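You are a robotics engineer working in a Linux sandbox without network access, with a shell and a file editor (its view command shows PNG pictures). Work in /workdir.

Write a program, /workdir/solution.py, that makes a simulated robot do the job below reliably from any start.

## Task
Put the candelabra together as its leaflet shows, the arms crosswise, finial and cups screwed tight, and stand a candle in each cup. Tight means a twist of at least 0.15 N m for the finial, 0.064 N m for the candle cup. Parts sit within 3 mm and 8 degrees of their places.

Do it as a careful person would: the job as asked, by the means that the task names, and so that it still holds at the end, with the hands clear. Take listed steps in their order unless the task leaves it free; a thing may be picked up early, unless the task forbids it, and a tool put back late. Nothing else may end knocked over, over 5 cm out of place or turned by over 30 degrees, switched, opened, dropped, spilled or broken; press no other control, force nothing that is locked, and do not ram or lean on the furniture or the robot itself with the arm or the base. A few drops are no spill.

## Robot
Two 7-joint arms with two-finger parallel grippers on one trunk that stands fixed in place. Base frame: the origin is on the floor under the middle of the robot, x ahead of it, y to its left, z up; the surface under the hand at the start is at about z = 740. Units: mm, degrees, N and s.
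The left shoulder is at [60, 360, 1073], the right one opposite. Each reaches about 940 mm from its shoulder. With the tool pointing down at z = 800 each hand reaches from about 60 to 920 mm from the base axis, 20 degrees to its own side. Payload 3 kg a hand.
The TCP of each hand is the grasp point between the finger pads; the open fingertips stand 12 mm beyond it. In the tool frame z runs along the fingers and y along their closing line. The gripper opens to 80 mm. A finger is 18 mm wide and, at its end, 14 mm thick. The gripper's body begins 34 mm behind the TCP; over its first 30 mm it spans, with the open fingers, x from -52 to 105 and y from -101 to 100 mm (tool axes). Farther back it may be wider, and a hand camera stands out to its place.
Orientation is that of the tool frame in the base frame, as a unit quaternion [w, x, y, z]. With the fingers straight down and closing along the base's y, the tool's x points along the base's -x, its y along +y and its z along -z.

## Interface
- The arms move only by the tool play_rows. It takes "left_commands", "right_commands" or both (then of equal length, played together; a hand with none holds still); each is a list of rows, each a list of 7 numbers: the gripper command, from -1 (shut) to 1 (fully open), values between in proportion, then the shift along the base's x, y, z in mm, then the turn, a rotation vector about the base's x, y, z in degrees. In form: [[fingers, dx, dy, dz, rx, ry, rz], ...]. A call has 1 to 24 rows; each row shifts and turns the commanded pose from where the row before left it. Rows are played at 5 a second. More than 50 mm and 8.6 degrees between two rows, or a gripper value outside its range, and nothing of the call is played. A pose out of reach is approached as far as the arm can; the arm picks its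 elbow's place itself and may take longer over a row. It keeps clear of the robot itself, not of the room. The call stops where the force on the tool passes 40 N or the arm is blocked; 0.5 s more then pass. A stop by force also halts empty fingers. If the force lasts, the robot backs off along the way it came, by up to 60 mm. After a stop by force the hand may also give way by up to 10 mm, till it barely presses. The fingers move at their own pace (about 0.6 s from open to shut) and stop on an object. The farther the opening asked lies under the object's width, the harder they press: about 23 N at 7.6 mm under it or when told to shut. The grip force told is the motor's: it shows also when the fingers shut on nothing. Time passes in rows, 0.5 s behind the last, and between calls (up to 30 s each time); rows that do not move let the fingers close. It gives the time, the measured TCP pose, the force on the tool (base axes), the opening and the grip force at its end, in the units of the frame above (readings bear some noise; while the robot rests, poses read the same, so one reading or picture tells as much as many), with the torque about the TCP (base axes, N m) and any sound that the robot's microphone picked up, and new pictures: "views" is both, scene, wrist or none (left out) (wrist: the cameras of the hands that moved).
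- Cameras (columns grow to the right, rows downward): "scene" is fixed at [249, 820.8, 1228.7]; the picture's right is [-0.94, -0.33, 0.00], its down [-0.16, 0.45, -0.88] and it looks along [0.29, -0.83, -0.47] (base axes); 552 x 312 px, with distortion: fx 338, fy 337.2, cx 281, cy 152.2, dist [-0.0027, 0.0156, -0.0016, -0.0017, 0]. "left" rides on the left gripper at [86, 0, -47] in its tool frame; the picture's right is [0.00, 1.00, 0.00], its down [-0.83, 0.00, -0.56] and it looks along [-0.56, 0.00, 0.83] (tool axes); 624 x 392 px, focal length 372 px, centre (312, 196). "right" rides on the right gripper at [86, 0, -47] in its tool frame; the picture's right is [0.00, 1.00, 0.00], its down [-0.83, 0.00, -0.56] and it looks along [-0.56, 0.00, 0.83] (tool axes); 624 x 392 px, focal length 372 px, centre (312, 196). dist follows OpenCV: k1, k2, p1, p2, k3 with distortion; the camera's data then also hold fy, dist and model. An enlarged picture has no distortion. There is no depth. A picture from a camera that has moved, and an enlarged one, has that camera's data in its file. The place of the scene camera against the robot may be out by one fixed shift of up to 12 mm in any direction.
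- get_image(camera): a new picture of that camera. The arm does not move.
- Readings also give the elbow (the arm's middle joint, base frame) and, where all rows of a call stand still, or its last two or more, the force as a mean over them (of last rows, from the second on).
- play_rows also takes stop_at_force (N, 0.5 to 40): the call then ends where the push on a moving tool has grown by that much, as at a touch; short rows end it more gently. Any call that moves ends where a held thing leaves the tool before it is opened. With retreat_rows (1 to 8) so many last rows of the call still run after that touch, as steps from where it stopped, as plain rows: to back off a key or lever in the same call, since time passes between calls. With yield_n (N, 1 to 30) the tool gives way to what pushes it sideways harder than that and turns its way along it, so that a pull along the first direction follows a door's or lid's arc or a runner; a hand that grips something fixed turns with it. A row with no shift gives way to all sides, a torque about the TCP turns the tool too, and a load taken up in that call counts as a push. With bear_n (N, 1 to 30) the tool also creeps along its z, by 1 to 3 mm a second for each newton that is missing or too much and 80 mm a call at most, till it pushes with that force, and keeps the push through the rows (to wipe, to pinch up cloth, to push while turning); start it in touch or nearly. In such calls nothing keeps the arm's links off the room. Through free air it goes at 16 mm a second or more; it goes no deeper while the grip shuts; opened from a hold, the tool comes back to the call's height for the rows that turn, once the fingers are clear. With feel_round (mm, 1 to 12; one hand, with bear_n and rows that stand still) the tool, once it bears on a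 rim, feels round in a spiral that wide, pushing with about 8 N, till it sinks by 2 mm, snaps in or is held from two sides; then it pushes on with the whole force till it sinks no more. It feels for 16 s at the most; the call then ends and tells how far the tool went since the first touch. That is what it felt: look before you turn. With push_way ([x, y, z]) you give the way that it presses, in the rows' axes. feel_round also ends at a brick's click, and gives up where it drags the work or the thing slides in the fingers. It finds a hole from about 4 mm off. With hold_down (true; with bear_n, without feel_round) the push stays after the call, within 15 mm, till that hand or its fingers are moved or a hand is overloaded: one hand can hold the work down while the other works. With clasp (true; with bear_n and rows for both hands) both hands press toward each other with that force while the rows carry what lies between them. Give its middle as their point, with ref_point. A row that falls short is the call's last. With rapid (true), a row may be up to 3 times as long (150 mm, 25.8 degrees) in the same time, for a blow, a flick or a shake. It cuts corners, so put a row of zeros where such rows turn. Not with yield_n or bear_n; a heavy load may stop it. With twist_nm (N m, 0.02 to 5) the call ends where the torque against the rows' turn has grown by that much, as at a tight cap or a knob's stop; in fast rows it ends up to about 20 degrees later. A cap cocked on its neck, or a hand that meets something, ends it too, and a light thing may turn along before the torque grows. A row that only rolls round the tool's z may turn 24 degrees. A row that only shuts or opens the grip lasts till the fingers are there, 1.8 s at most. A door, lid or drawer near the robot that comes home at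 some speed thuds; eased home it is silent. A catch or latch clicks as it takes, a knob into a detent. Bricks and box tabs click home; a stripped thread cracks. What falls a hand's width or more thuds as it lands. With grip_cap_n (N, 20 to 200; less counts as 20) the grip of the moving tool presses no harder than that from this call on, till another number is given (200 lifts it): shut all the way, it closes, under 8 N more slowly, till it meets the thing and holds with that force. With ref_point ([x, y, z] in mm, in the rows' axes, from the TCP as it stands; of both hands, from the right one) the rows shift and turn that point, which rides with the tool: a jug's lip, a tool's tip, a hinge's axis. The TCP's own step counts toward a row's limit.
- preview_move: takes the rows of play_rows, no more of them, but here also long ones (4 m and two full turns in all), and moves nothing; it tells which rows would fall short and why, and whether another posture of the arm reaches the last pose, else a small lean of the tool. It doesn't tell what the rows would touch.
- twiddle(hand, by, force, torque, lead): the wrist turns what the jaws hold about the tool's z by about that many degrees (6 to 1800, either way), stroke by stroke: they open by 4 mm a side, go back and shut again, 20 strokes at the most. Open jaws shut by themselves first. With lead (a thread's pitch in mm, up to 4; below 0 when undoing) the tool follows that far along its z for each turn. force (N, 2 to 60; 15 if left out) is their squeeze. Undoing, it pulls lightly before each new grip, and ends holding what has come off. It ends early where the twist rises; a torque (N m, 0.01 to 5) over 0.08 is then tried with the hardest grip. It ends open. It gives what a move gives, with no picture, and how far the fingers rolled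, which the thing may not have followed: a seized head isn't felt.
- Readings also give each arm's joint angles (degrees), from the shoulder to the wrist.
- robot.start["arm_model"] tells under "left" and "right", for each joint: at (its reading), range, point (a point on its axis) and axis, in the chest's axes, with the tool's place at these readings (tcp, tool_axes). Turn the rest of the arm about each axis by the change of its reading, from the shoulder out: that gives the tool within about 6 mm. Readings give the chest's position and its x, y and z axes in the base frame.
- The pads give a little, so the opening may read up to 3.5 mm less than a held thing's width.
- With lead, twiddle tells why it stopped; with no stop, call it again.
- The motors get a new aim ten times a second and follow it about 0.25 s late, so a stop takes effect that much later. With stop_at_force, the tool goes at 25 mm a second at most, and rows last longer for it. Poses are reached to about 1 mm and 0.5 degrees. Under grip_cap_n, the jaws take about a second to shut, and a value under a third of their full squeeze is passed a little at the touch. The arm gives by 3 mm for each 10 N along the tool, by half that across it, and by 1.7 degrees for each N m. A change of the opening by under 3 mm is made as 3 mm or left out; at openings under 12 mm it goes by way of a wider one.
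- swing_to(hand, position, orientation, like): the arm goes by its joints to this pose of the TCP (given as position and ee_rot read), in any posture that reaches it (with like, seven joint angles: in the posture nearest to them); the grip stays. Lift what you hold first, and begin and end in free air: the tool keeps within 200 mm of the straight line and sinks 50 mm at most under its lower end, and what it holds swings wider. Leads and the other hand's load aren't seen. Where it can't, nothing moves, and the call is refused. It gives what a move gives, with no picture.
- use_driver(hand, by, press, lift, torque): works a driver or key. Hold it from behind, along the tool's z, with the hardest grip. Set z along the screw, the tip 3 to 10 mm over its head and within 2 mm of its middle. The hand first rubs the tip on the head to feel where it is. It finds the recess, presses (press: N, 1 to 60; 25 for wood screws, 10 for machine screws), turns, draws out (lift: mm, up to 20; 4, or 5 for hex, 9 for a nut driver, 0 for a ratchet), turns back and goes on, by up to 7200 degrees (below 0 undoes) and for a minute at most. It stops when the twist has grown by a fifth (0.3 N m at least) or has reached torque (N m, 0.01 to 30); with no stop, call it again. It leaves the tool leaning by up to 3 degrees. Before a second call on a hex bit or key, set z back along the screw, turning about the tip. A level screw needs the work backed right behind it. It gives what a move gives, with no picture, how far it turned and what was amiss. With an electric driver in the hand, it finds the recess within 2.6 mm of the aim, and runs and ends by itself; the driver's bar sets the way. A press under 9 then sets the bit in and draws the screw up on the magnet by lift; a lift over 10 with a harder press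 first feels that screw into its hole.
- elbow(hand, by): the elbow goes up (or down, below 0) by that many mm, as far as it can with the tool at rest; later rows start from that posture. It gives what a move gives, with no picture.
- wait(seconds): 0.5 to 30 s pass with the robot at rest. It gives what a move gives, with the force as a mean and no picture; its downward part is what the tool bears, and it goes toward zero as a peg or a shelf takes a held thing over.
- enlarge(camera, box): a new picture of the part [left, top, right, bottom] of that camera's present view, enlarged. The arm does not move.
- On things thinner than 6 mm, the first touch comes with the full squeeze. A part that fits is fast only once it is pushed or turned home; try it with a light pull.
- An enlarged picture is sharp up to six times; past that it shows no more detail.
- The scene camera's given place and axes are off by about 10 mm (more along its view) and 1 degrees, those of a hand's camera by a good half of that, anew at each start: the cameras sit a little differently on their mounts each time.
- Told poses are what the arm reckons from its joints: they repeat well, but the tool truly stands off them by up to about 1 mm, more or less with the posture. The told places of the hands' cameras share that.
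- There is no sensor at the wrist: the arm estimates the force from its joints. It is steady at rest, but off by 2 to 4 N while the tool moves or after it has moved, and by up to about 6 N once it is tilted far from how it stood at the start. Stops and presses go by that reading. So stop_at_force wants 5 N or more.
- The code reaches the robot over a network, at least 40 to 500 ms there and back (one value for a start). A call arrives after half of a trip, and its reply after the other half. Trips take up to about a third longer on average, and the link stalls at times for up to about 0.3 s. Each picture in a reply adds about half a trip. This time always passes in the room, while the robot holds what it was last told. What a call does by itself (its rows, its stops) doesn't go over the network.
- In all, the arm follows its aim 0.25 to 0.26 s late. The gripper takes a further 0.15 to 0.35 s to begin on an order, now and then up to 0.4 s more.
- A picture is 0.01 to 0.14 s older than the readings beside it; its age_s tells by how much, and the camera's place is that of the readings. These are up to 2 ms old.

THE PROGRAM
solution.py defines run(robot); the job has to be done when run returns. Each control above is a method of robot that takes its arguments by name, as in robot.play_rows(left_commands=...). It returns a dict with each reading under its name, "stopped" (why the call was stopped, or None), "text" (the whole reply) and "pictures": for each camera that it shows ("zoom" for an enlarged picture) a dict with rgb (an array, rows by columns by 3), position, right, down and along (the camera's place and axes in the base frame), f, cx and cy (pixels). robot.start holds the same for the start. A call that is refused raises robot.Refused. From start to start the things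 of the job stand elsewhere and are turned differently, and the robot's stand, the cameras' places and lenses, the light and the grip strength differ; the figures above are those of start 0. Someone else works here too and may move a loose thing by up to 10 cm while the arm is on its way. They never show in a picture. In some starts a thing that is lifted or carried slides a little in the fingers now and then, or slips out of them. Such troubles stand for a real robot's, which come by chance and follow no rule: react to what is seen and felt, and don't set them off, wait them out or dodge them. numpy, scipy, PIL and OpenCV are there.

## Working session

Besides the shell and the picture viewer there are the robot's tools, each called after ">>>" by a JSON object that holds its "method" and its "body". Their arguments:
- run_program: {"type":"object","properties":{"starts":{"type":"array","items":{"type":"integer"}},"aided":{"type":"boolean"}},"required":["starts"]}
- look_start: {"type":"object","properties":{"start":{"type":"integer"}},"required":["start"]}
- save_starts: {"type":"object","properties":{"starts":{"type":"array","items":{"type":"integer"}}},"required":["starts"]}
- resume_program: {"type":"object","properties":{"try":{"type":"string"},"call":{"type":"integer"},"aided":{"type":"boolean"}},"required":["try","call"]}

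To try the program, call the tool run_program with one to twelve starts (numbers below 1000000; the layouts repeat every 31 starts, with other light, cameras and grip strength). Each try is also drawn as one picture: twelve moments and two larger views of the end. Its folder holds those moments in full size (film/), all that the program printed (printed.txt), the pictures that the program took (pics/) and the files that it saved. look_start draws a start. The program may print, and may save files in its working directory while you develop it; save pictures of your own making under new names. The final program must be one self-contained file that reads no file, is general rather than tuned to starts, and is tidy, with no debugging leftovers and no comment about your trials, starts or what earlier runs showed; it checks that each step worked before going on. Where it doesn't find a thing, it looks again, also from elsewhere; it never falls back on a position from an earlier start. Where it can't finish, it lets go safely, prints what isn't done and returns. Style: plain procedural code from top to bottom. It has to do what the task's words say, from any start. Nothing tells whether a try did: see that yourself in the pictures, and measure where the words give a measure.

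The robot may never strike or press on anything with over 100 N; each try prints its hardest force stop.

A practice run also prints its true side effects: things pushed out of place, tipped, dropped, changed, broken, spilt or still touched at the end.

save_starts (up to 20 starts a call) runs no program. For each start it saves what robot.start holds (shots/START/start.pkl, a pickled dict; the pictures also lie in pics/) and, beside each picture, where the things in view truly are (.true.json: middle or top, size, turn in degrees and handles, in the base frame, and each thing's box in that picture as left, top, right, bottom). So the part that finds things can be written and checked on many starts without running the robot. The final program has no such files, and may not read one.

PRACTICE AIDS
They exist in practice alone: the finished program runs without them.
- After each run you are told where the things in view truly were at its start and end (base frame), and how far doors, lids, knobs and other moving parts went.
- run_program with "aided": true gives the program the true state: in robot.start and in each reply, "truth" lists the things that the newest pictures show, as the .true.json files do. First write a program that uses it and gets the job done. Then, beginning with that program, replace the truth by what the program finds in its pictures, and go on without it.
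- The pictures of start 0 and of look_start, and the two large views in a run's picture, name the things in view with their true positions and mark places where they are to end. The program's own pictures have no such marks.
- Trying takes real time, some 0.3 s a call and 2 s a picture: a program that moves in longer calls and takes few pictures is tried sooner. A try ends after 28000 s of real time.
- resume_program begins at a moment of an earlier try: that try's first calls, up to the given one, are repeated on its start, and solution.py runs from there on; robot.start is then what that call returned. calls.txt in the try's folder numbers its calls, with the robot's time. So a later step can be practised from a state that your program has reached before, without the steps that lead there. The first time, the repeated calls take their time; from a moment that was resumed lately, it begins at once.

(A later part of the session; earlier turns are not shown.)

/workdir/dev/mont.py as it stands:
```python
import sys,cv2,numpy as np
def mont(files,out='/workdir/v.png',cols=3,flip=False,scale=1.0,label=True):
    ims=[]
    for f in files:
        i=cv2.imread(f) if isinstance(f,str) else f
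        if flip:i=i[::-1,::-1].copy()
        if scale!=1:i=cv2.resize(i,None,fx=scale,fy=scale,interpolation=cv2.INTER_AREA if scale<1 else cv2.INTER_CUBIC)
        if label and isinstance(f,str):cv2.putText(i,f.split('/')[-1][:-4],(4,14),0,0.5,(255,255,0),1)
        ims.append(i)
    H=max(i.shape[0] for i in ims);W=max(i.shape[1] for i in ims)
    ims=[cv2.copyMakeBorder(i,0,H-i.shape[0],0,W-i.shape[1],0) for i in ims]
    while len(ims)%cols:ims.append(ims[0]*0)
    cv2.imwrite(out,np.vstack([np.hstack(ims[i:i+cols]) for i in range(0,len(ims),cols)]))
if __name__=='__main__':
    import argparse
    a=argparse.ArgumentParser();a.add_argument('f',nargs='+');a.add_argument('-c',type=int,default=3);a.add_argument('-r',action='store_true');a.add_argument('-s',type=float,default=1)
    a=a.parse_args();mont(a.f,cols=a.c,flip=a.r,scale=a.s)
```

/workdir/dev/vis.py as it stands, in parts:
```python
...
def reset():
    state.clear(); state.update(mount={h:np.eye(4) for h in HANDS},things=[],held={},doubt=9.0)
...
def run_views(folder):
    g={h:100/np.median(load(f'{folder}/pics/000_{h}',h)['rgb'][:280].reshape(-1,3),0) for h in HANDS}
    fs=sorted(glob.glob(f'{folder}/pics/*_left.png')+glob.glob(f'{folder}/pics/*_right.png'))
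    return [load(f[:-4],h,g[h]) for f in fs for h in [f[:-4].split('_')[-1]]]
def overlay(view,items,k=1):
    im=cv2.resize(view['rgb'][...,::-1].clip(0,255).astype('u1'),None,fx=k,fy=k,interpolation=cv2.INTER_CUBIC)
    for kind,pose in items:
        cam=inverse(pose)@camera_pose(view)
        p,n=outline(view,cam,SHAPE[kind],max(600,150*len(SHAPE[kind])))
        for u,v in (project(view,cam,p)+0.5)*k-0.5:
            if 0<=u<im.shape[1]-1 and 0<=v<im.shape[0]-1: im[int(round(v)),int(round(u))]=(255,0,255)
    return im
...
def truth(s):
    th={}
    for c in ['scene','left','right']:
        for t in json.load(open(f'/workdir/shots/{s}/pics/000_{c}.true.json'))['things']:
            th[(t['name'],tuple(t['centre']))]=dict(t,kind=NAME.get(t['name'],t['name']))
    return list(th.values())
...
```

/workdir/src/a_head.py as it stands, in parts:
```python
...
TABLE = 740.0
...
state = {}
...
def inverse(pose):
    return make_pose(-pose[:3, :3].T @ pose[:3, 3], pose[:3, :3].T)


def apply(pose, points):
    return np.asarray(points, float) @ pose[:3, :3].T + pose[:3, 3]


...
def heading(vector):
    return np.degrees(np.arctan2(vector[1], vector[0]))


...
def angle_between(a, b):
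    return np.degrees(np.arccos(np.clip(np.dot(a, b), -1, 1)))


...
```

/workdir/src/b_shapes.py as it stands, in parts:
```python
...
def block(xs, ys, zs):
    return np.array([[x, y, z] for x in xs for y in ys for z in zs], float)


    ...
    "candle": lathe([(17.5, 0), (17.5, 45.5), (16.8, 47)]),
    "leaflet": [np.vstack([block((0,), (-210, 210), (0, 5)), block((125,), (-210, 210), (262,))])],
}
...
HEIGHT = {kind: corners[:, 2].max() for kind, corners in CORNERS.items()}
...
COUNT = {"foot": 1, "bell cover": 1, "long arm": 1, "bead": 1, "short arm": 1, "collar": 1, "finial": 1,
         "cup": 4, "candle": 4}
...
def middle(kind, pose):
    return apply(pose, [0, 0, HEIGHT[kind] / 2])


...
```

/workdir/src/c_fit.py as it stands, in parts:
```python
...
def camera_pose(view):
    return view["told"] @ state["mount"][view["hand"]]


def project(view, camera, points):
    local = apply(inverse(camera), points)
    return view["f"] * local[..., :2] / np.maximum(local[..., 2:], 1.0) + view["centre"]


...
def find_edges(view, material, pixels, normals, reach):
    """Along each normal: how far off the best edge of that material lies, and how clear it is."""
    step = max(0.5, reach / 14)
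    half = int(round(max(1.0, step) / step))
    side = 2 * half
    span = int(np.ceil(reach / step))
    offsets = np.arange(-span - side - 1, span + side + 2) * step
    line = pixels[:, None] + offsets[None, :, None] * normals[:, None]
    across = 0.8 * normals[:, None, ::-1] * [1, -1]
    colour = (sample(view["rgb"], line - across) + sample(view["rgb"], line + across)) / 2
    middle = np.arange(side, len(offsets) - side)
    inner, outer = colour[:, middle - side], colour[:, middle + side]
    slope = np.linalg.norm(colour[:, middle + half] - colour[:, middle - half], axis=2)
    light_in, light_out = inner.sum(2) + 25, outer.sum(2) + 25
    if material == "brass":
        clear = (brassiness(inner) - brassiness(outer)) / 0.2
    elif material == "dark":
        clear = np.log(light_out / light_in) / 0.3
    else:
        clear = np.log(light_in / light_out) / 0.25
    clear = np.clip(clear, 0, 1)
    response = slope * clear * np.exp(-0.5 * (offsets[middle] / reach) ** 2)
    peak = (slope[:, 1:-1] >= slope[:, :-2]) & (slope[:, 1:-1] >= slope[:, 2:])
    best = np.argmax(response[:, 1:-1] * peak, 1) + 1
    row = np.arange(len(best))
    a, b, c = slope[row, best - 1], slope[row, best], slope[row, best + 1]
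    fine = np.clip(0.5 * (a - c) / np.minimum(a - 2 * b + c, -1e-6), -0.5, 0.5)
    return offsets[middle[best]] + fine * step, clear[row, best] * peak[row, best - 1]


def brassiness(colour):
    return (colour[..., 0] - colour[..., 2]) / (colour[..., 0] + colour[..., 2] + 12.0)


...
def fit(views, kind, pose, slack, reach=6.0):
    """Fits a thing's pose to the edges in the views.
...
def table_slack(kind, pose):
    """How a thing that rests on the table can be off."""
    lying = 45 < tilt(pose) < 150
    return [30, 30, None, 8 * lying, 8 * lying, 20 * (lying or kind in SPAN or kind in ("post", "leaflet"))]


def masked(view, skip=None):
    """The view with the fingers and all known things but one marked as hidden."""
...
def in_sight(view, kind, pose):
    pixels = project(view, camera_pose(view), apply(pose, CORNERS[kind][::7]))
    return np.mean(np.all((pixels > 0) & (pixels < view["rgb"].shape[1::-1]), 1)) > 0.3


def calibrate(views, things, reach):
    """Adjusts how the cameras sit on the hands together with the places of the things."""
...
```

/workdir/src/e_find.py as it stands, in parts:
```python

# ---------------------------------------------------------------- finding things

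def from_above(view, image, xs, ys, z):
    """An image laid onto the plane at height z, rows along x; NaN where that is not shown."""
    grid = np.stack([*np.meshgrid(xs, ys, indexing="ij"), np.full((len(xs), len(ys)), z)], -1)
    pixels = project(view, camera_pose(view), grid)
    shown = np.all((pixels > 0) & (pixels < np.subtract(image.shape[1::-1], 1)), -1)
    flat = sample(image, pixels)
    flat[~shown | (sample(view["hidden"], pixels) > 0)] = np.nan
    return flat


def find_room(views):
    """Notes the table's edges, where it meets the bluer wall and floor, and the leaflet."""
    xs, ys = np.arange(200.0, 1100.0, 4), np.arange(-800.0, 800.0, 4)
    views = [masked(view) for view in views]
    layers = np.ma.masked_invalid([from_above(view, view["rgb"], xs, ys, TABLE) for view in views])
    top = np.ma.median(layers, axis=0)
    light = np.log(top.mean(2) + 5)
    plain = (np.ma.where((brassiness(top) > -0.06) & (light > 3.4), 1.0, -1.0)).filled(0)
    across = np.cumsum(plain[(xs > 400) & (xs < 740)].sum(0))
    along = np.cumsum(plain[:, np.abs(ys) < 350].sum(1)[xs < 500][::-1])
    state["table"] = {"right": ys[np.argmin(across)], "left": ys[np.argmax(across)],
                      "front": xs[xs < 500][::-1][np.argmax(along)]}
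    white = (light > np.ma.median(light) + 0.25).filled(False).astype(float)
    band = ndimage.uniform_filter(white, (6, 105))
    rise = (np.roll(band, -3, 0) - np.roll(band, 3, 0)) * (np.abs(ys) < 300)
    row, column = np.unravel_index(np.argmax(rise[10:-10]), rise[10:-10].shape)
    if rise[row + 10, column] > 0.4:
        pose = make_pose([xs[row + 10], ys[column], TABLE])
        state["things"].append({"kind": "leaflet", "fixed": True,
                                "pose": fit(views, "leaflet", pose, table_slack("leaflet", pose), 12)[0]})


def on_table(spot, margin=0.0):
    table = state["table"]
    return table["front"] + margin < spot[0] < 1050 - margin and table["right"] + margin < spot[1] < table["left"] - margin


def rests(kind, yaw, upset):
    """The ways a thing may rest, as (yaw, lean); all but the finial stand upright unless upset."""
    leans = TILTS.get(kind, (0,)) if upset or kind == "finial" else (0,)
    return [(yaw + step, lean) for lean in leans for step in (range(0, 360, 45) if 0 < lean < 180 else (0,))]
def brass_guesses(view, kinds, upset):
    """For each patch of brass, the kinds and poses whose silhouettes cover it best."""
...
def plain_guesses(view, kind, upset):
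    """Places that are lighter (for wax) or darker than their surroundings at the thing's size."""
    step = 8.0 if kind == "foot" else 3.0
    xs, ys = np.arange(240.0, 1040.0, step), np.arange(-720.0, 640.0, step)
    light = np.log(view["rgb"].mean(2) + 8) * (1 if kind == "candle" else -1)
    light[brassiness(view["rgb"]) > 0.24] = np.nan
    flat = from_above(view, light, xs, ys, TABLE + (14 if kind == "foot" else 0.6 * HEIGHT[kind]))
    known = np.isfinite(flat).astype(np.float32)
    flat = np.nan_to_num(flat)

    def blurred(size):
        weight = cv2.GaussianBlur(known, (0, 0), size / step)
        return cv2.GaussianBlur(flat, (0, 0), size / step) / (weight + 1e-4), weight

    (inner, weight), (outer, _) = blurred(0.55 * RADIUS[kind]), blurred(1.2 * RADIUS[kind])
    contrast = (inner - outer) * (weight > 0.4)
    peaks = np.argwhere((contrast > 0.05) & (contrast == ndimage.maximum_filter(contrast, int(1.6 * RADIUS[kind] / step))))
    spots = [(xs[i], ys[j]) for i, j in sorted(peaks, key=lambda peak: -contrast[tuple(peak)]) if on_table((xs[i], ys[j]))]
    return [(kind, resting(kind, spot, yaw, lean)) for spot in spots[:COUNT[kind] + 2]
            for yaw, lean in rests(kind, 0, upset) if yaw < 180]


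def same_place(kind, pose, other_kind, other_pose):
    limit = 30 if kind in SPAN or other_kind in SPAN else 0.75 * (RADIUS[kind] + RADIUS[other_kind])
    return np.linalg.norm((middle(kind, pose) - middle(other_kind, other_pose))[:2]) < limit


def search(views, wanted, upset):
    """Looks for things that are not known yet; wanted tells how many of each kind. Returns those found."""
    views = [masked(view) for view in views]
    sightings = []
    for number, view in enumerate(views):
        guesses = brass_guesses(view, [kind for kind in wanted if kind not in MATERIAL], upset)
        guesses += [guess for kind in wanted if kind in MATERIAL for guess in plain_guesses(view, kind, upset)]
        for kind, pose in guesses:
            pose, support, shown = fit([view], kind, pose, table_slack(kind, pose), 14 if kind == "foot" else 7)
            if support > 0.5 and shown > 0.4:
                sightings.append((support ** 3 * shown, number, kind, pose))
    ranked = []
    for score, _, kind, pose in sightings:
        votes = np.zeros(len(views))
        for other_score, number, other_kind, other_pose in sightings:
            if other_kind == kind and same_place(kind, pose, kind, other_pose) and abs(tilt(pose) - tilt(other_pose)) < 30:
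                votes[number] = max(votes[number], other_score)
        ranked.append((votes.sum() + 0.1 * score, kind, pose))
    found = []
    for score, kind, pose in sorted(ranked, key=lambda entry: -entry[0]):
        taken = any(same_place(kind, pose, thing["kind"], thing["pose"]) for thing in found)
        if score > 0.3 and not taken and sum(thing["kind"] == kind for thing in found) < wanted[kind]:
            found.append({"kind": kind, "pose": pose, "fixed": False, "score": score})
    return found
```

View /workdir/v.png

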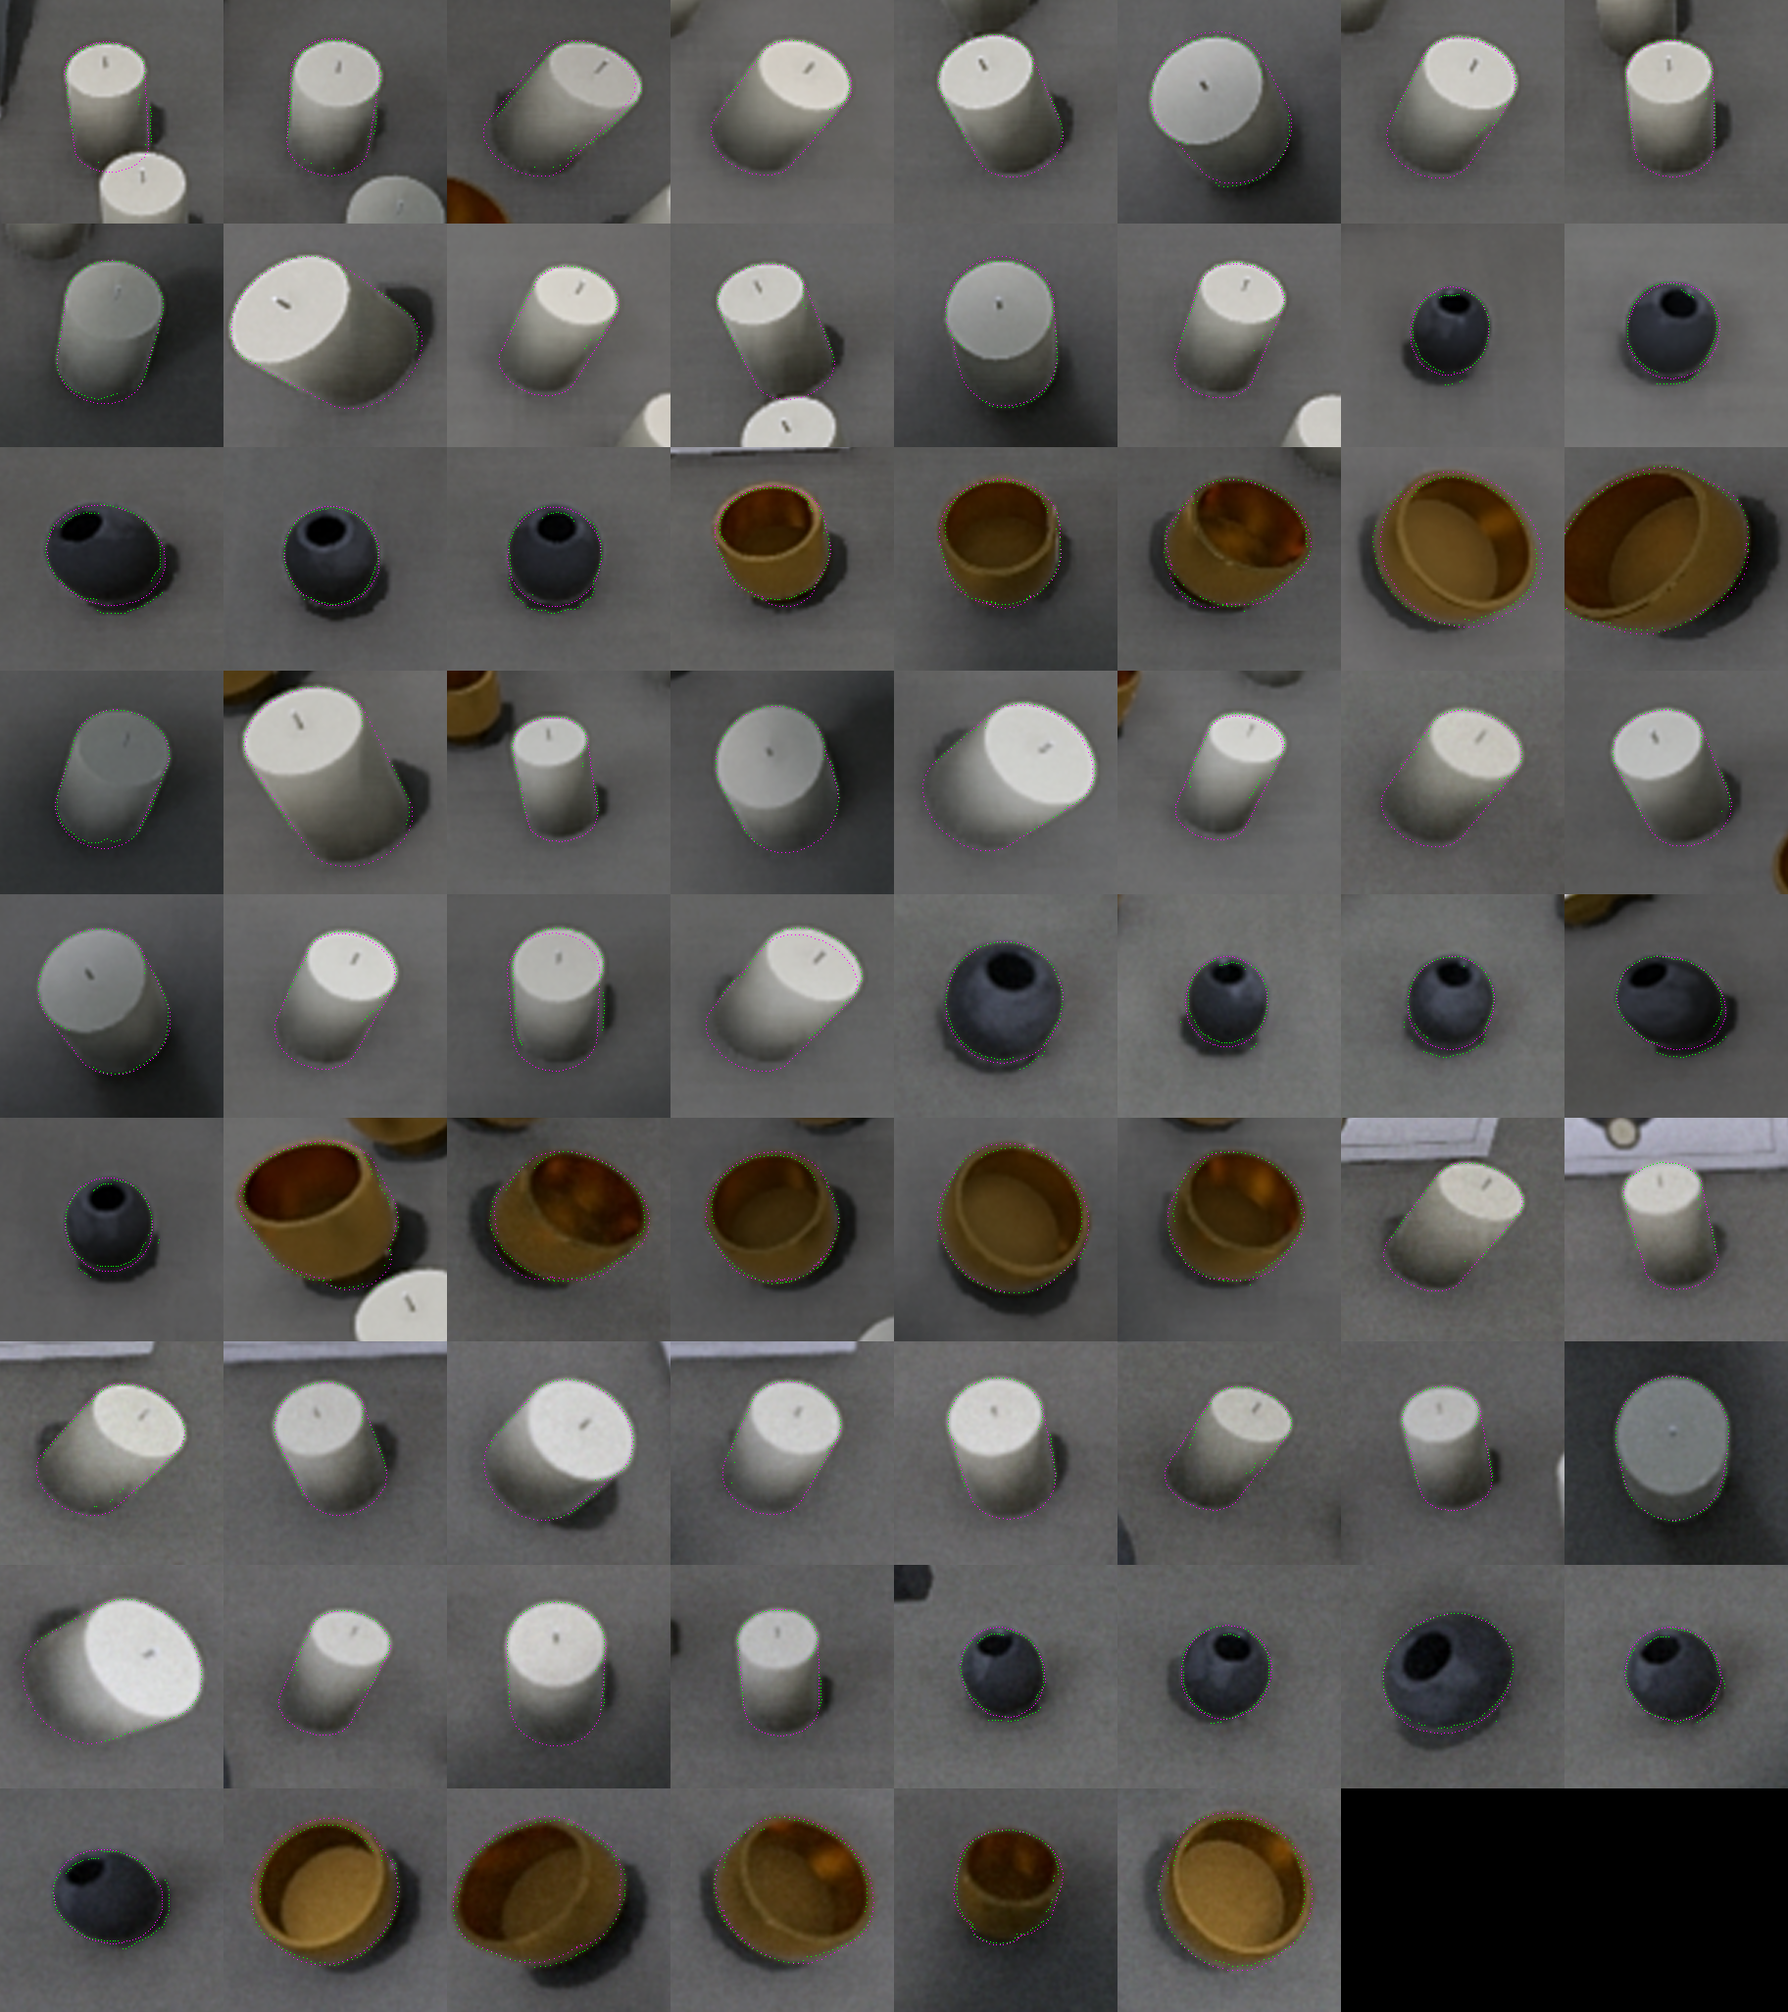

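```bash
cd /workdir; python3 - <<'E'
s=open('/workdir/src/c_fit.py').read()
i=s.index('    slope = np.linalg.norm(colour[:, middle + half]'); j=s.index('    peak = (slope')
s=s[:i]+'''    contrast = np.log((inner.sum(2) + 25) / (outer.sum(2) + 25))
    if material == "brass":
        signal, clear = colour @ [1, 0, -1], (brassiness(inner) - brassiness(outer)) / 0.2
    elif material == "dark":
        signal, clear = -colour.sum(2), -contrast / 0.3
    else:
        signal, clear = colour.sum(2), contrast / 0.2
    slope = signal[:, middle - half] - signal[:, middle + half]
    clear = np.clip(clear, 0, 1)
    response = slope * clear * np.exp(-0.5 * (offsets[middle] / reach) ** 2)
'''+s[j:]
open('/workdir/src/c_fit.py','w').write(s)
s=open('/workdir/src/e_find.py').read()
i=s.index('def search(')
s=s[:i]+'''def agreement(views, kind, pose, reach):
    """How well the views, each fitted by itself, bear a thing out; also the best of those fits."""
    fits = [fit([view], kind, pose, table_slack(kind, pose), reach) for view in views if in_sight(view, kind, pose)]
    votes = [shown * (support - LEAST_SUPPORT[MATERIAL.get(kind, "brass")]) for _, support, shown in fits]
    return (sum(votes), fits[np.argmax(votes)][0]) if fits else (0.0, pose)


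def search(views, wanted, upset):
    """Looks for things that are not known yet; wanted tells how many of each kind. Returns those found."""
    views = [masked(view) for view in views]
    sightings = []
    for view in views:
        guesses = brass_guesses(view, [kind for kind in wanted if kind not in MATERIAL], upset)
        guesses += [guess for kind in wanted if kind in MATERIAL for guess in plain_guesses(view, kind, upset)]
        for kind, pose in guesses:
            pose, support, shown = fit([view], kind, pose, table_slack(kind, pose), 14 if kind == "foot" else 7)
            if support > LEAST_SUPPORT[MATERIAL.get(kind, "brass")] and shown > 0.4:
                sightings.append((support * shown, kind, pose))
    candidates = []
    for _, kind, pose in sorted(sightings, key=lambda entry: -entry[0]):
        if not any(other == kind and same_place(kind, pose, other, at) and angle_between(pose[:3, 2], at[:3, 2]) < 25
                   for _, at, other in candidates):
            candidates.append((*agreement(views, kind, pose, 3 + state["doubt"]), kind))
    found = []
    for score, pose, kind in sorted(candidates, key=lambda entry: -entry[0]):
        taken = any(same_place(kind, pose, thing["kind"], thing["pose"]) for thing in found + state["things"]
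                    if thing["kind"] != "leaflet")
        if score > 0.1 and not taken and sum(thing["kind"] == kind for thing in found) < wanted[kind]:
            found.append({"kind": kind, "pose": pose, "fixed": False, "score": score})
    return found
'''
s=s.replace('''def from_above(''','''LEAST_SUPPORT = {"brass": 0.55, "dark": 0.45, "wax": 0.38}


def from_above(''').replace('''finding things


''','''finding things

''').replace("light = np.log(top.mean(2) + 5)","light = np.ma.log(top.mean(2) + 5)")
open('/workdir/src/e_find.py','w').write(s)
E
cat > dev/t3.py <<'E'
from vis import *
RUN=sys.argv[1]
for s in map(int,sys.argv[2:]):
    reset();V=run_views(f'/workdir/runs/{RUN}_start{s}');t0=time.process_time()
    find_room(V);t1=time.process_time()
    F=search(V,COUNT,False);n1=len(F);state['things']+=F;t2=time.process_time()
    calibrate(V,F,14);state['doubt']=1.5;state['things']=[]
    find_room(V);F=search(V,COUNT,False);state['things']+=F;calibrate(V,F,4);t3=time.process_time()
    T=truth(s)
    print('==',s,[int(v) for v in state['table'].values()],n1,len(F),np.round([t1-t0,t2-t1,t3-t2],1))
    out=[]
    for t in state['things']:
        c=middle(t['kind'],t['pose']);m=[u for u in T if u['kind']==t['kind']]
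        d=min([c[:2]-u['centre'][:2] for u in m],key=np.linalg.norm) if m else np.array([np.nan]*2)
        _,sup,sh=fit([masked(v,t) for v in V],t['kind'],t['pose'],table_slack(t['kind'],t['pose']),2)
        out.append(f"{t['kind'][:4]} {t.get('score',0):.1f} {sup:.2f}"+(f" ({d[0]:.0f},{d[1]:.0f})" if np.linalg.norm(d)>3 else ''))
    print('   ','|'.join(out))
mont([overlay(v,[(t['kind'],t['pose']) for t in state['things']]) for v in V],flip=True)
E
cd dev; export OMP_NUM_THREADS=1 OPENBLAS_NUM_THREADS=1; python3 t3.py 011 0 1 2 3 4 5 > /tmp/a.txt & python3 t3.py 011 6 7 8 9 10 11 >/tmp/b.txt; wait; cat /tmp/a.txt /tmp/b.txt
```

```text
== 0 [-604, 540, 252] 15 15 [0.3 4.5 6.9]
    leaf 0.0 0.71|bell 3.8 0.96|cup 3.7 0.95|long 3.4 0.90|coll 3.1 0.90|cup 3.1 0.92|fini 3.0 0.98|foot 3.0 0.86|bead 2.8 0.84|cand 2.6 0.62|cup 2.4 0.83|cand 1.7 0.61|cand 1.5 0.67|shor 1.3 0.97|cand 1.3 0.80|cup 0.5 0.82
== 1 [-600, 540, 252] 15 15 [0.2 4.2 6.7]
    leaf 0.0 0.66 (-94,3)|coll 4.3 0.97|fini 3.4 0.98|cup 3.4 0.90|cup 3.3 0.94|shor 3.2 0.96|cup 3.1 0.96|foot 3.1 0.76|long 2.7 0.91|cand 2.3 0.68|bell 2.0 0.96|bead 1.7 0.90|cup 1.6 0.91|cand 1.4 0.61|cand 1.3 0.65|cand 1.3 0.81
== 2 [-600, 540, 252] 14 15 [0.2 5.1 6.8]
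    leaf 0.0 0.72 (-93,-1)|bell 4.4 0.95|shor 3.3 0.92|fini 2.9 0.91|long 2.9 0.90|cand 2.4 0.62|foot 2.2 0.82|bead 2.0 0.83|cup 2.0 0.85|cup 1.8 0.85|coll 1.8 0.95|cup 1.3 0.80|cand 1.2 0.59|cand 1.2 0.59|cand 0.9 0.72|cup 0.8 0.81
== 3 [-600, 544, 252] 15 15 [0.3 4.2 6.1]
    leaf 0.0 0.82|bell 3.5 0.96|shor 3.2 0.93|bead 3.0 0.84|foot 2.7 0.72|cup 2.7 0.88|cup 2.3 0.91|coll 2.2 0.94|fini 1.9 0.98|cup 1.8 0.90|long 1.5 0.91|cup 1.4 0.92|cand 1.3 0.61|cand 1.0 0.62|cand 0.9 0.76|cand 0.6 0.60
== 4 [-600, 540, 300] 15 15 [0.2 4.1 7.3]
    leaf 0.0 0.68|shor 3.7 0.94|bead 3.6 0.63|bell 3.5 0.92|cup 3.2 0.89|coll 2.9 0.91|foot 2.7 0.66|fini 2.5 0.91|long 2.3 0.87|cand 2.3 0.66|cand 2.1 0.57|cup 2.0 0.84|cup 1.5 0.79|cand 1.3 0.66|cup 1.3 0.83|cand 0.9 0.85
== 5 [-604, 540, 248] 15 13 [0.2 3.6 5.7]
    leaf 0.0 0.69|fini 3.8 0.97|coll 3.7 0.89|foot 3.3 0.71|long 2.4 0.91|bead 2.4 0.79|cup 2.2 0.84|bell 2.2 0.95|cand 1.5 0.61|cup 1.4 0.93|shor 1.4 0.97|cand 1.3 0.55|cup 1.3 0.67|cup 0.3 0.90
== 6 [-604, 540, 304] 15 14 [0.3 4.2 7. ]
    leaf 0.0 0.74|fini 4.2 0.95|foot 3.2 0.79 (3,-2)|cup 2.8 0.89|cup 2.8 0.85|coll 2.4 0.91|bead 2.4 0.77|bell 2.3 0.93|long 2.2 0.87|cup 2.2 0.92|shor 1.9 0.90|cand 1.8 0.58|cup 1.5 0.85 (2,-3)|cand 1.1 0.58|cand 1.1 0.53
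== 7 [-600, 540, 256] 15 15 [0.2 4.5 7. ]
    leaf 0.0 0.73|shor 3.9 0.96|coll 3.8 0.96|foot 3.5 0.78|cup 3.1 0.88|cup 3.1 0.89|cup 3.0 0.86|bead 2.9 0.86|bell 2.6 0.99|cup 2.2 0.90|fini 2.2 0.97|long 2.1 0.89|cand 2.1 0.65|cand 1.5 0.58|cand 1.3 0.59|cand 1.2 0.73
== 8 [-652, 492, 200] 15 15 [0.3 4.6 6.8]
    leaf 0.0 0.72 (-93,0)|fini 4.2 0.94|shor 3.6 0.97|foot 3.4 0.75|cand 2.3 0.69|bell 2.2 0.98|cup 2.2 0.85|cand 2.0 0.69|cup 2.0 0.90|coll 2.0 0.92|cand 1.9 0.68|cup 1.6 0.90|cup 1.5 0.80|bead 1.3 0.81|long 1.2 0.88|cand 0.5 0.33 (10,-6)
== 9 [-600, 540, 252] 13 15 [0.3 3.9 6.4]
    leaf 0.0 0.79|shor 3.9 0.95|fini 3.8 0.97|coll 3.7 0.91|foot 3.2 0.75|bell 2.9 0.95|bead 2.3 0.81|cand 2.3 0.62|cup 2.3 0.87|cand 2.2 0.65|long 1.5 0.94|cup 1.5 0.88|cup 1.4 0.83|cand 1.3 0.60|cup 0.8 0.87|cand 0.2 0.57 (197,-30)
== 10 [-604, 540, 256] 15 15 [0.2 4.4 6.5]
    leaf 0.0 0.70 (-91,-1)|shor 3.1 0.93|long 2.9 0.87|cup 2.8 0.86|foot 2.7 0.64|cup 2.3 0.84|bell 2.2 0.98|bead 1.9 0.82|coll 1.7 0.79|cup 1.6 0.90|fini 1.6 0.96|cand 1.4 0.72|cand 1.4 0.51|cup 1.2 0.79|cand 1.0 0.68|cand 0.1 0.45 (203,96)
== 11 [-652, 496, 200] 15 15 [0.2 3.4 5.8]
    leaf 0.0 0.67|coll 3.1 0.87|bead 2.8 0.79|fini 2.6 0.97|bell 2.5 0.96|foot 2.3 0.71|cup 2.3 0.84|shor 2.1 0.96|long 2.1 0.87|cup 1.8 0.88|cand 1.5 0.60|cand 1.2 0.71|cup 1.2 0.87|cand 1.0 1.00|cup 0.9 0.87|cand 0.3 0.66 (85,56)
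```

```bash
cd /workdir/dev; cat > t5.py <<'E'
from vis import *
ims=[]
for s in map(int,sys.argv[1:]):
    reset();V=run_views(f'/workdir/runs/011_start{s}');find_room(V)
    F=search(V,COUNT,False);state['things']+=F;calibrate(V,F,14);state['doubt']=1.5;state['things']=[]
    find_room(V);F=search(V,COUNT,False)
    for v in V[7:10]:
        m=masked(v);im=overlay(v,[(t['kind'],t['pose']) for t in F]);im[m['hidden']>0]//=2
        for k,p in plain_guesses(m,'candle',False):
            cv2.circle(im,tuple(project(v,camera_pose(v),middle(k,p)).astype(int)),3,(0,255,0),-1)
        ims.append(im)
mont(ims,flip=True)
E
python3 t5.py 5 6 9 10 11
```

```text
(no output)
```

View /workdir/v.png

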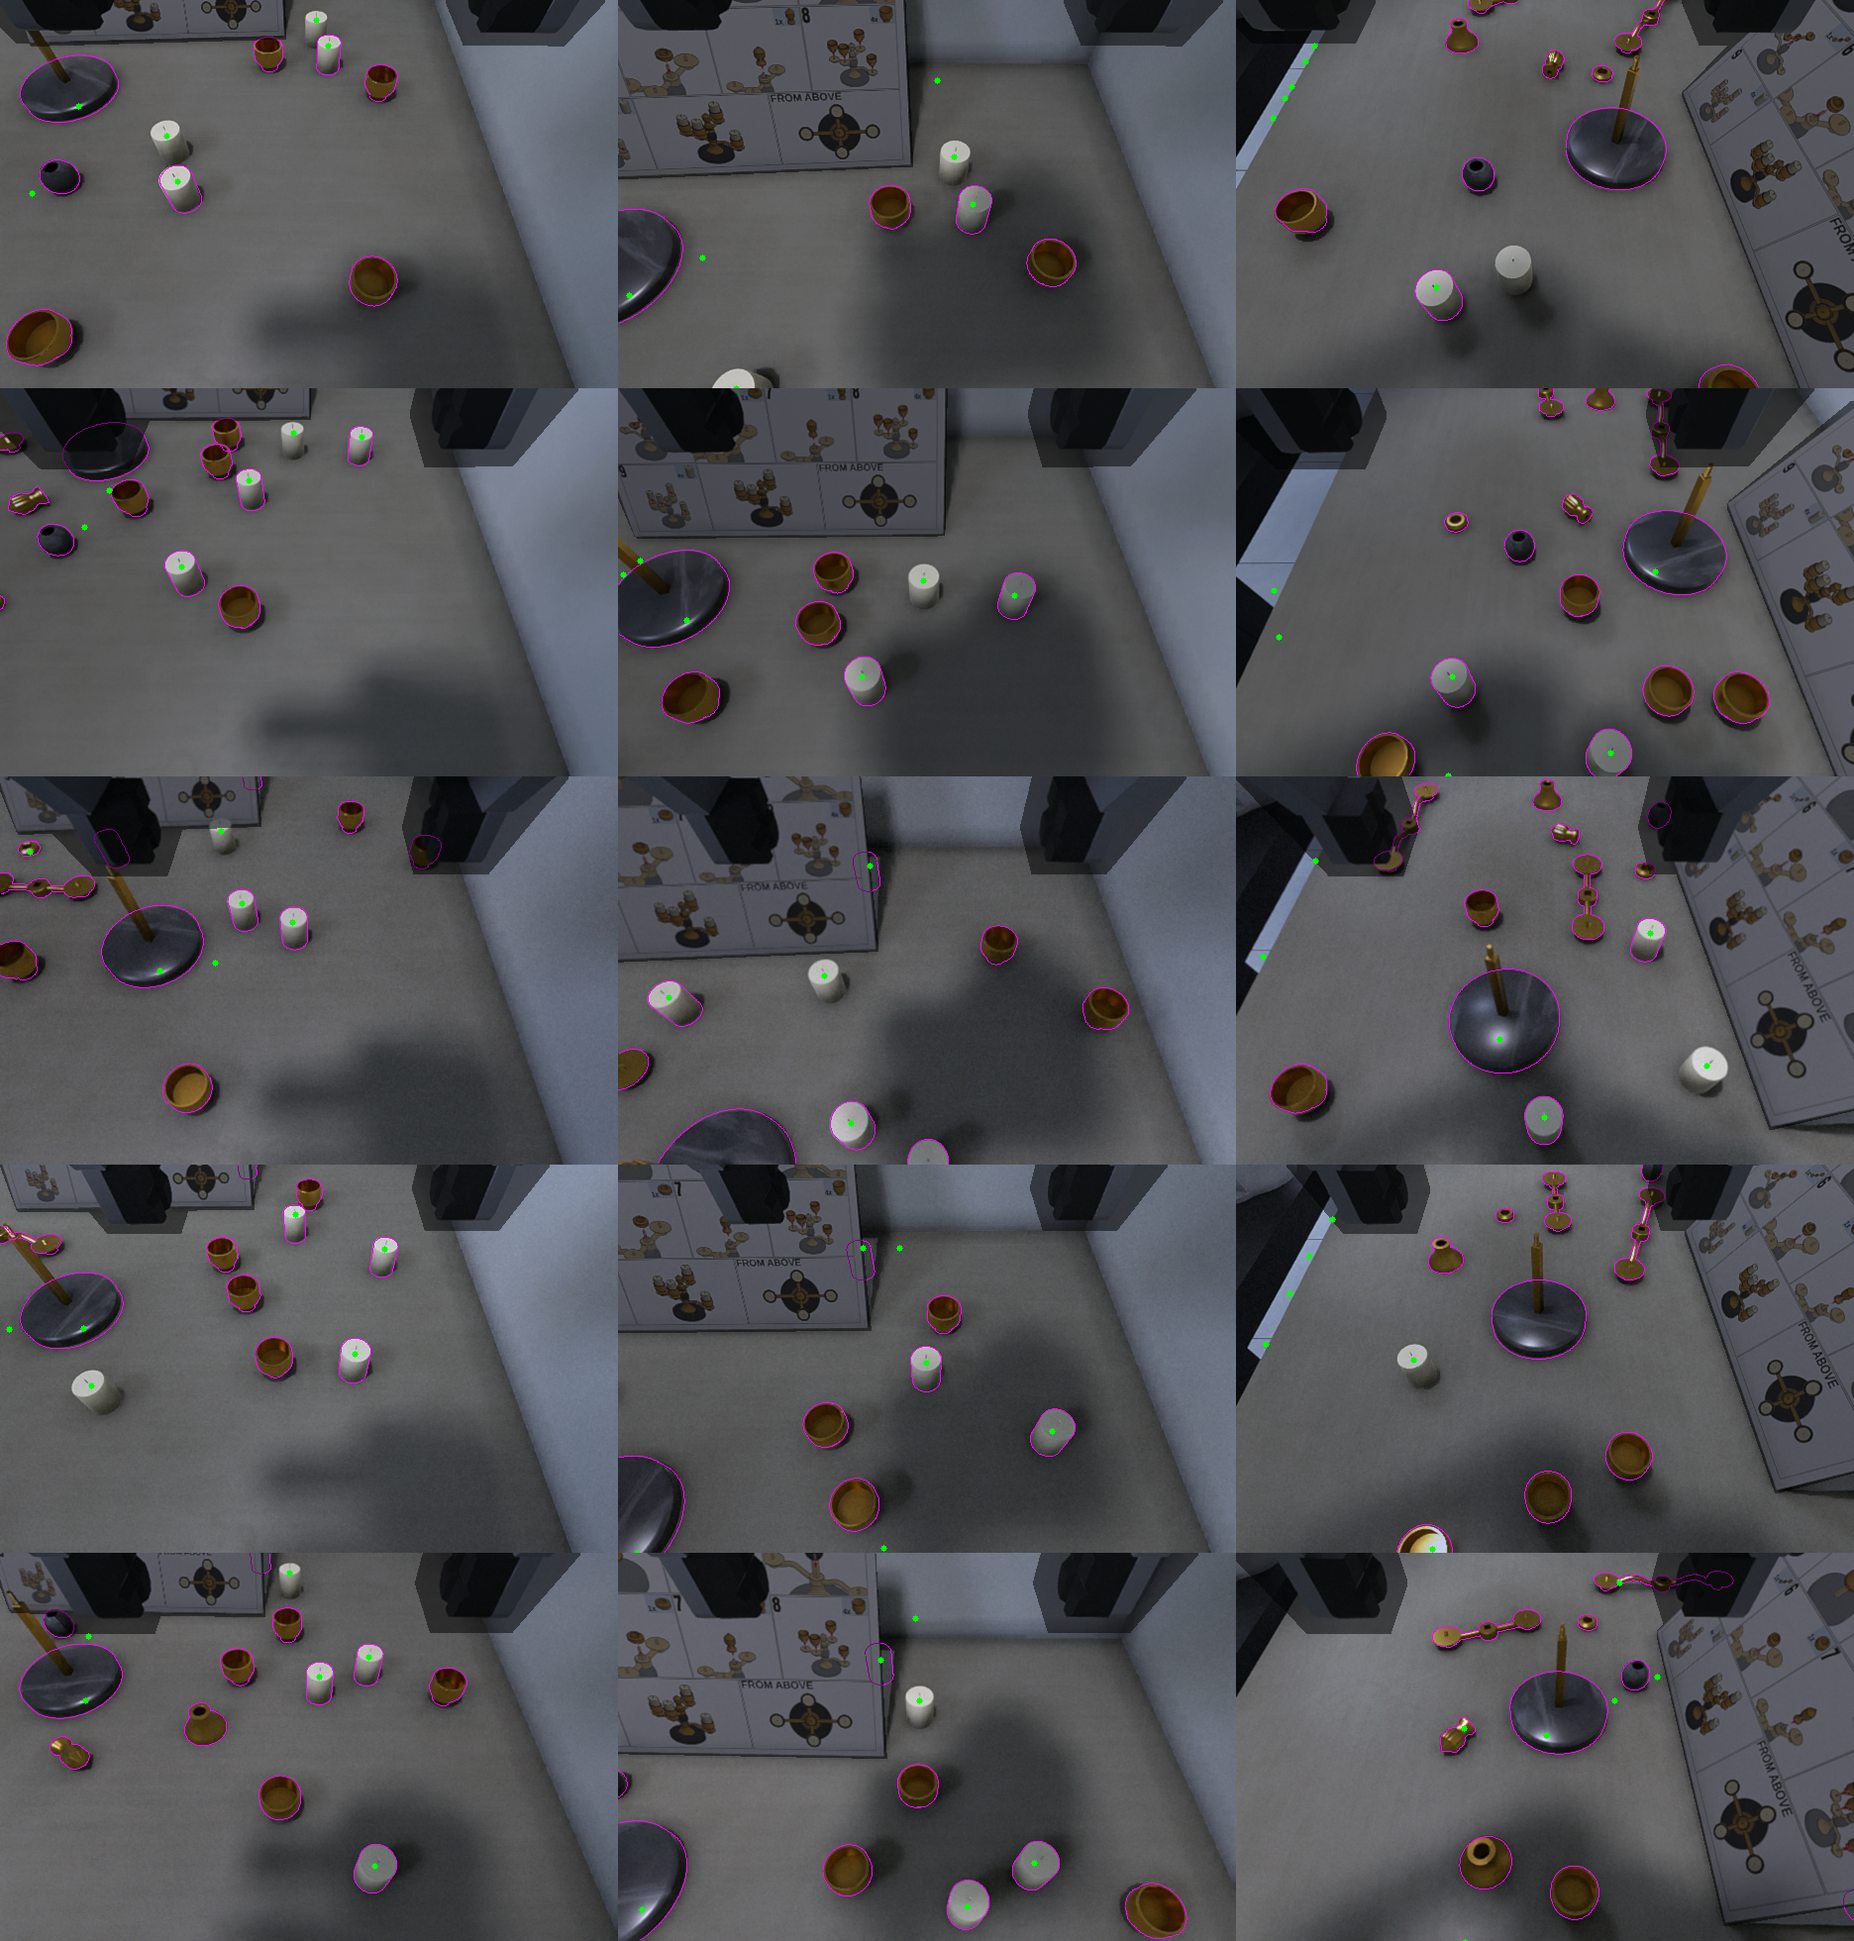

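```bash
cd /workdir; python3 - <<'E'
s=open('/workdir/src/e_find.py').read()
s=s.replace('''TABLE + (14 if kind == "foot" else 0.6 * HEIGHT[kind]))''','''TABLE + {"foot": 14, "bead": 20, "candle": 40}[kind])''')
s=s.replace("spots[:COUNT[kind] + 2]","spots[:COUNT[kind] + 4]")
s=s.replace('''    table = state["table"]
    return table''','''    table = state["table"]
    for thing in state["things"]:
        if thing["kind"] == "leaflet":
            depth, across, _ = apply(inverse(thing["pose"]), [*spot[:2], TABLE])
            if depth > -margin - 10 and abs(across) < 220 + margin:
                return False
    return table''')
s=s.replace('''14 if kind == "foot" else 7)''','''14 if kind == "foot" else 9)''')
open('/workdir/src/e_find.py','w').write(s)
s=open('/workdir/src/b_shapes.py').read()
s=s.replace('''[np.vstack([block((0,), (-210, 210), (0, 5)), block((125,), (-210, 210), (262,))])]''','''[np.vstack([block((0, 190), (-210, 210), (0, 5)), block((125,), (-210, 210), (262,))])]''')
open('/workdir/src/b_shapes.py','w').write(s)
E
cd dev; export OMP_NUM_THREADS=1 OPENBLAS_NUM_THREADS=1; python3 t3.py 011 0 1 2 3 4 5 > /tmp/a.txt & python3 t3.py 011 6 7 8 9 10 11 >/tmp/b.txt; wait; cat /tmp/a.txt /tmp/b.txt | sed 's/|\(bell\|cup\|long\|coll\|fini\|shor\) [0-9.]* 0.[89][0-9]//g'
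```

```text
== 0 [-604, 540, 252] 15 15 [0.2 4.5 6.2]
    leaf 0.0 0.67|foot 3.0 0.86|bead 2.7 0.84|cand 2.6 0.62|cand 1.8 0.61|cand 1.4 0.67|cand 1.3 0.79
== 1 [-600, 540, 252] 15 15 [0.2 4.1 6.2]
    leaf 0.0 0.65 (-94,3)|foot 3.1 0.75|cand 2.3 0.69|bead 1.7 0.90|cand 1.4 0.61|cand 1.3 0.65|cand 1.3 0.81
== 2 [-600, 540, 252] 14 15 [0.2 4.5 6.2]
    leaf 0.0 0.68 (-93,-1)|cand 2.4 0.62|foot 2.2 0.82|bead 2.0 0.84|cand 1.2 0.59|cand 1.2 0.59|cand 0.9 0.72
== 3 [-600, 544, 252] 15 15 [0.2 3.9 5.8]
    leaf 0.0 0.76|bead 3.0 0.83|foot 2.7 0.72|cand 1.3 0.61|cand 1.0 0.62|cand 0.9 0.76|cand 0.6 0.60
== 4 [-600, 540, 300] 15 15 [0.2 3.7 6.7]
    leaf 0.0 0.64|bead 2.7 0.63|foot 2.7 0.66|cand 2.3 0.66|cand 2.1 0.57|cup 1.5 0.79|cand 1.4 0.66|cand 0.9 0.85
== 5 [-604, 540, 248] 15 15 [0.2 3.6 5.6]
    leaf 0.0 0.67|foot 3.3 0.70|bead 2.6 0.79|cand 2.0 0.62|cand 1.5 0.58|cup 1.3 0.69|cand 1.3 0.54|cand 0.8 0.58
== 6 [-604, 540, 304] 15 15 [0.3 4.4 6.7]
    leaf 0.0 0.73|foot 3.2 0.78 (3,-2)|bead 2.4 0.77|cand 1.9 0.58 (2,-3)|cand 1.1 0.58|cand 1.1 0.53|cand 1.0 0.52
== 7 [-600, 540, 256] 15 15 [0.2 4.3 6.4]
    leaf 0.0 0.71|foot 3.5 0.78|bead 2.9 0.87|cand 2.1 0.65|cand 1.5 0.58|cand 1.3 0.59|cand 1.2 0.73
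== 8 [-652, 492, 200] 15 15 [0.2 4.1 5.9]
    leaf 0.0 0.70 (-93,0)|foot 3.4 0.74|cand 2.3 0.69|cand 2.0 0.69|cand 1.9 0.68|cup 1.5 0.79|bead 1.3 0.82|cand 0.7 0.61
== 9 [-600, 540, 252] 13 15 [0.2 3.8 6.1]
    leaf 0.0 0.73|foot 3.2 0.76|bead 2.3 0.81|cand 2.3 0.62|cand 2.3 0.64|cand 1.8 0.59|cand 1.2 0.60
== 10 [-604, 540, 256] 15 15 [0.2 4.  6.1]
    leaf 0.0 0.67 (-91,-1)|foot 2.7 0.64|bead 1.9 0.82|coll 1.7 0.79|cand 1.4 0.72|cand 1.4 0.51|cand 1.1 0.58|cand 1.0 0.68
== 11 [-652, 496, 200] 15 15 [0.2 3.6 5.8]
    leaf 0.0 0.69|bead 2.8 0.79|foot 2.3 0.71|cand 1.5 0.60|cand 1.3 0.72|cand 1.0 1.00|cand 0.7 0.56
```

```bash
cd /workdir/dev; cat > t6.py <<'E'
from vis import *
import pickle
out={}
for s in range(31):
    reset();V=run_views(f'/workdir/runs/011_start{s}' if s<12 else f'/workdir/shots/{s}')
    find_room(V)
    L=[u for u in truth(s) if u['kind']=='leaflet']
    e=[t['pose'] for t in state['things']]
    print(s,[int(v) for v in state['table'].values()],[(p[:2,3].round(),round(heading(p[:3,0]),1)) for p in e],[(u['centre'][0]-94,u['centre'][1],u['yaw']+90) for u in L])
    out[s]=(dict(state['table']),e,L)
pickle.dump(out,open('rooms.pkl','wb'))
E
python3 t6.py 2>&1 | sed 's/np.float64//g; s/array//g'; python3 mont.py -c 2 ../runs/006_start0/hand_side_full.png ../runs/006_start0/hand_front.png ../runs/006_start0/hand_back.png ../runs/006_start0/hand_side.png
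```

```text
0 [-600, 540, 264] [(([856., -35.]), (-1.6))] []
1 [-596, 540, 260] [(([813.,  67.]), (-2.2))] [(819.0, 63.0, -2.0)]
2 [-612, 536, 264] [(([856., -58.]), (1.4))] [(857.0, -58.0, 0.0)]
3 [-592, 540, 260] [(([854., -48.]), (-1.8))] []
4 [-604, 532, 296] [(([891., -27.]), (1.5))] []
5 [-604, 540, 224] [(([ 856., -106.]), (3.5))] []
6 [-600, 544, 304] [(([ 905., -144.]), (-0.0))] []
7 [-596, 532, 248] [(([855., -34.]), (-2.3))] []
8 [-648, 480, 200] [(([806., -45.]), (-1.0))] [(809.0, -36.0, -1.0)]
9 [-592, 528, 264] [(([843., -61.]), (3.3))] []
10 [-600, 544, 264] [(([865., -37.]), (-1.7))] [(860.0, -40.0, 0.0)]
11 [-644, 488, 200] [(([805., -83.]), (-0.1))] []
12 [-636, 408, 376] [(([807., -82.]), (-1.6))] []
13 [-612, 472, 452] [(([970., -38.]), (3.2))] []
14 [-600, 480, 440] [] []
15 [-648, 468, 428] [] []
16 [-604, 448, 408] [(([852., -38.]), (-0.2))] [(860.0, -40.0, 0.0)]
17 [-644, 392, 432] [(([803., -90.]), (-1.1))] [(810.0, -90.0, 0.0)]
18 [-604, 504, 416] [] []
19 [-600, 544, 464] [(([869.,   5.]), (0.8))] []
20 [-604, 480, 384] [(([863., -19.]), (-1.6))] []
21 [-656, 268, 404] [(([803., -52.]), (3.2))] [(801.0, -46.0, 3.0)]
22 [-604, 548, 396] [] []
23 [-596, 536, 380] [(([856., -29.]), (-0.3))] []
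24 [-644, 304, 436] [(([919., -74.]), (0.9))] [(912.0, -72.0, 1.0)]
25 [-600, 512, 364] [(([847., -10.]), (-0.1))] []
26 [-604, 464, 412] [(([908., -29.]), (-0.2))] []
27 [-592, 472, 464] [(([863., -36.]), (4.7))] []
28 [-592, 468, 372] [(([860., -48.]), (0.0))] [(860.0, -40.0, 0.0)]
29 [-608, 456, 440] [(([840., -19.]), (2.7))] []
30 [-604, 356, 404] [(([831., -46.]), (-2.4))] [(833.0, -47.0, -2.0)]
```

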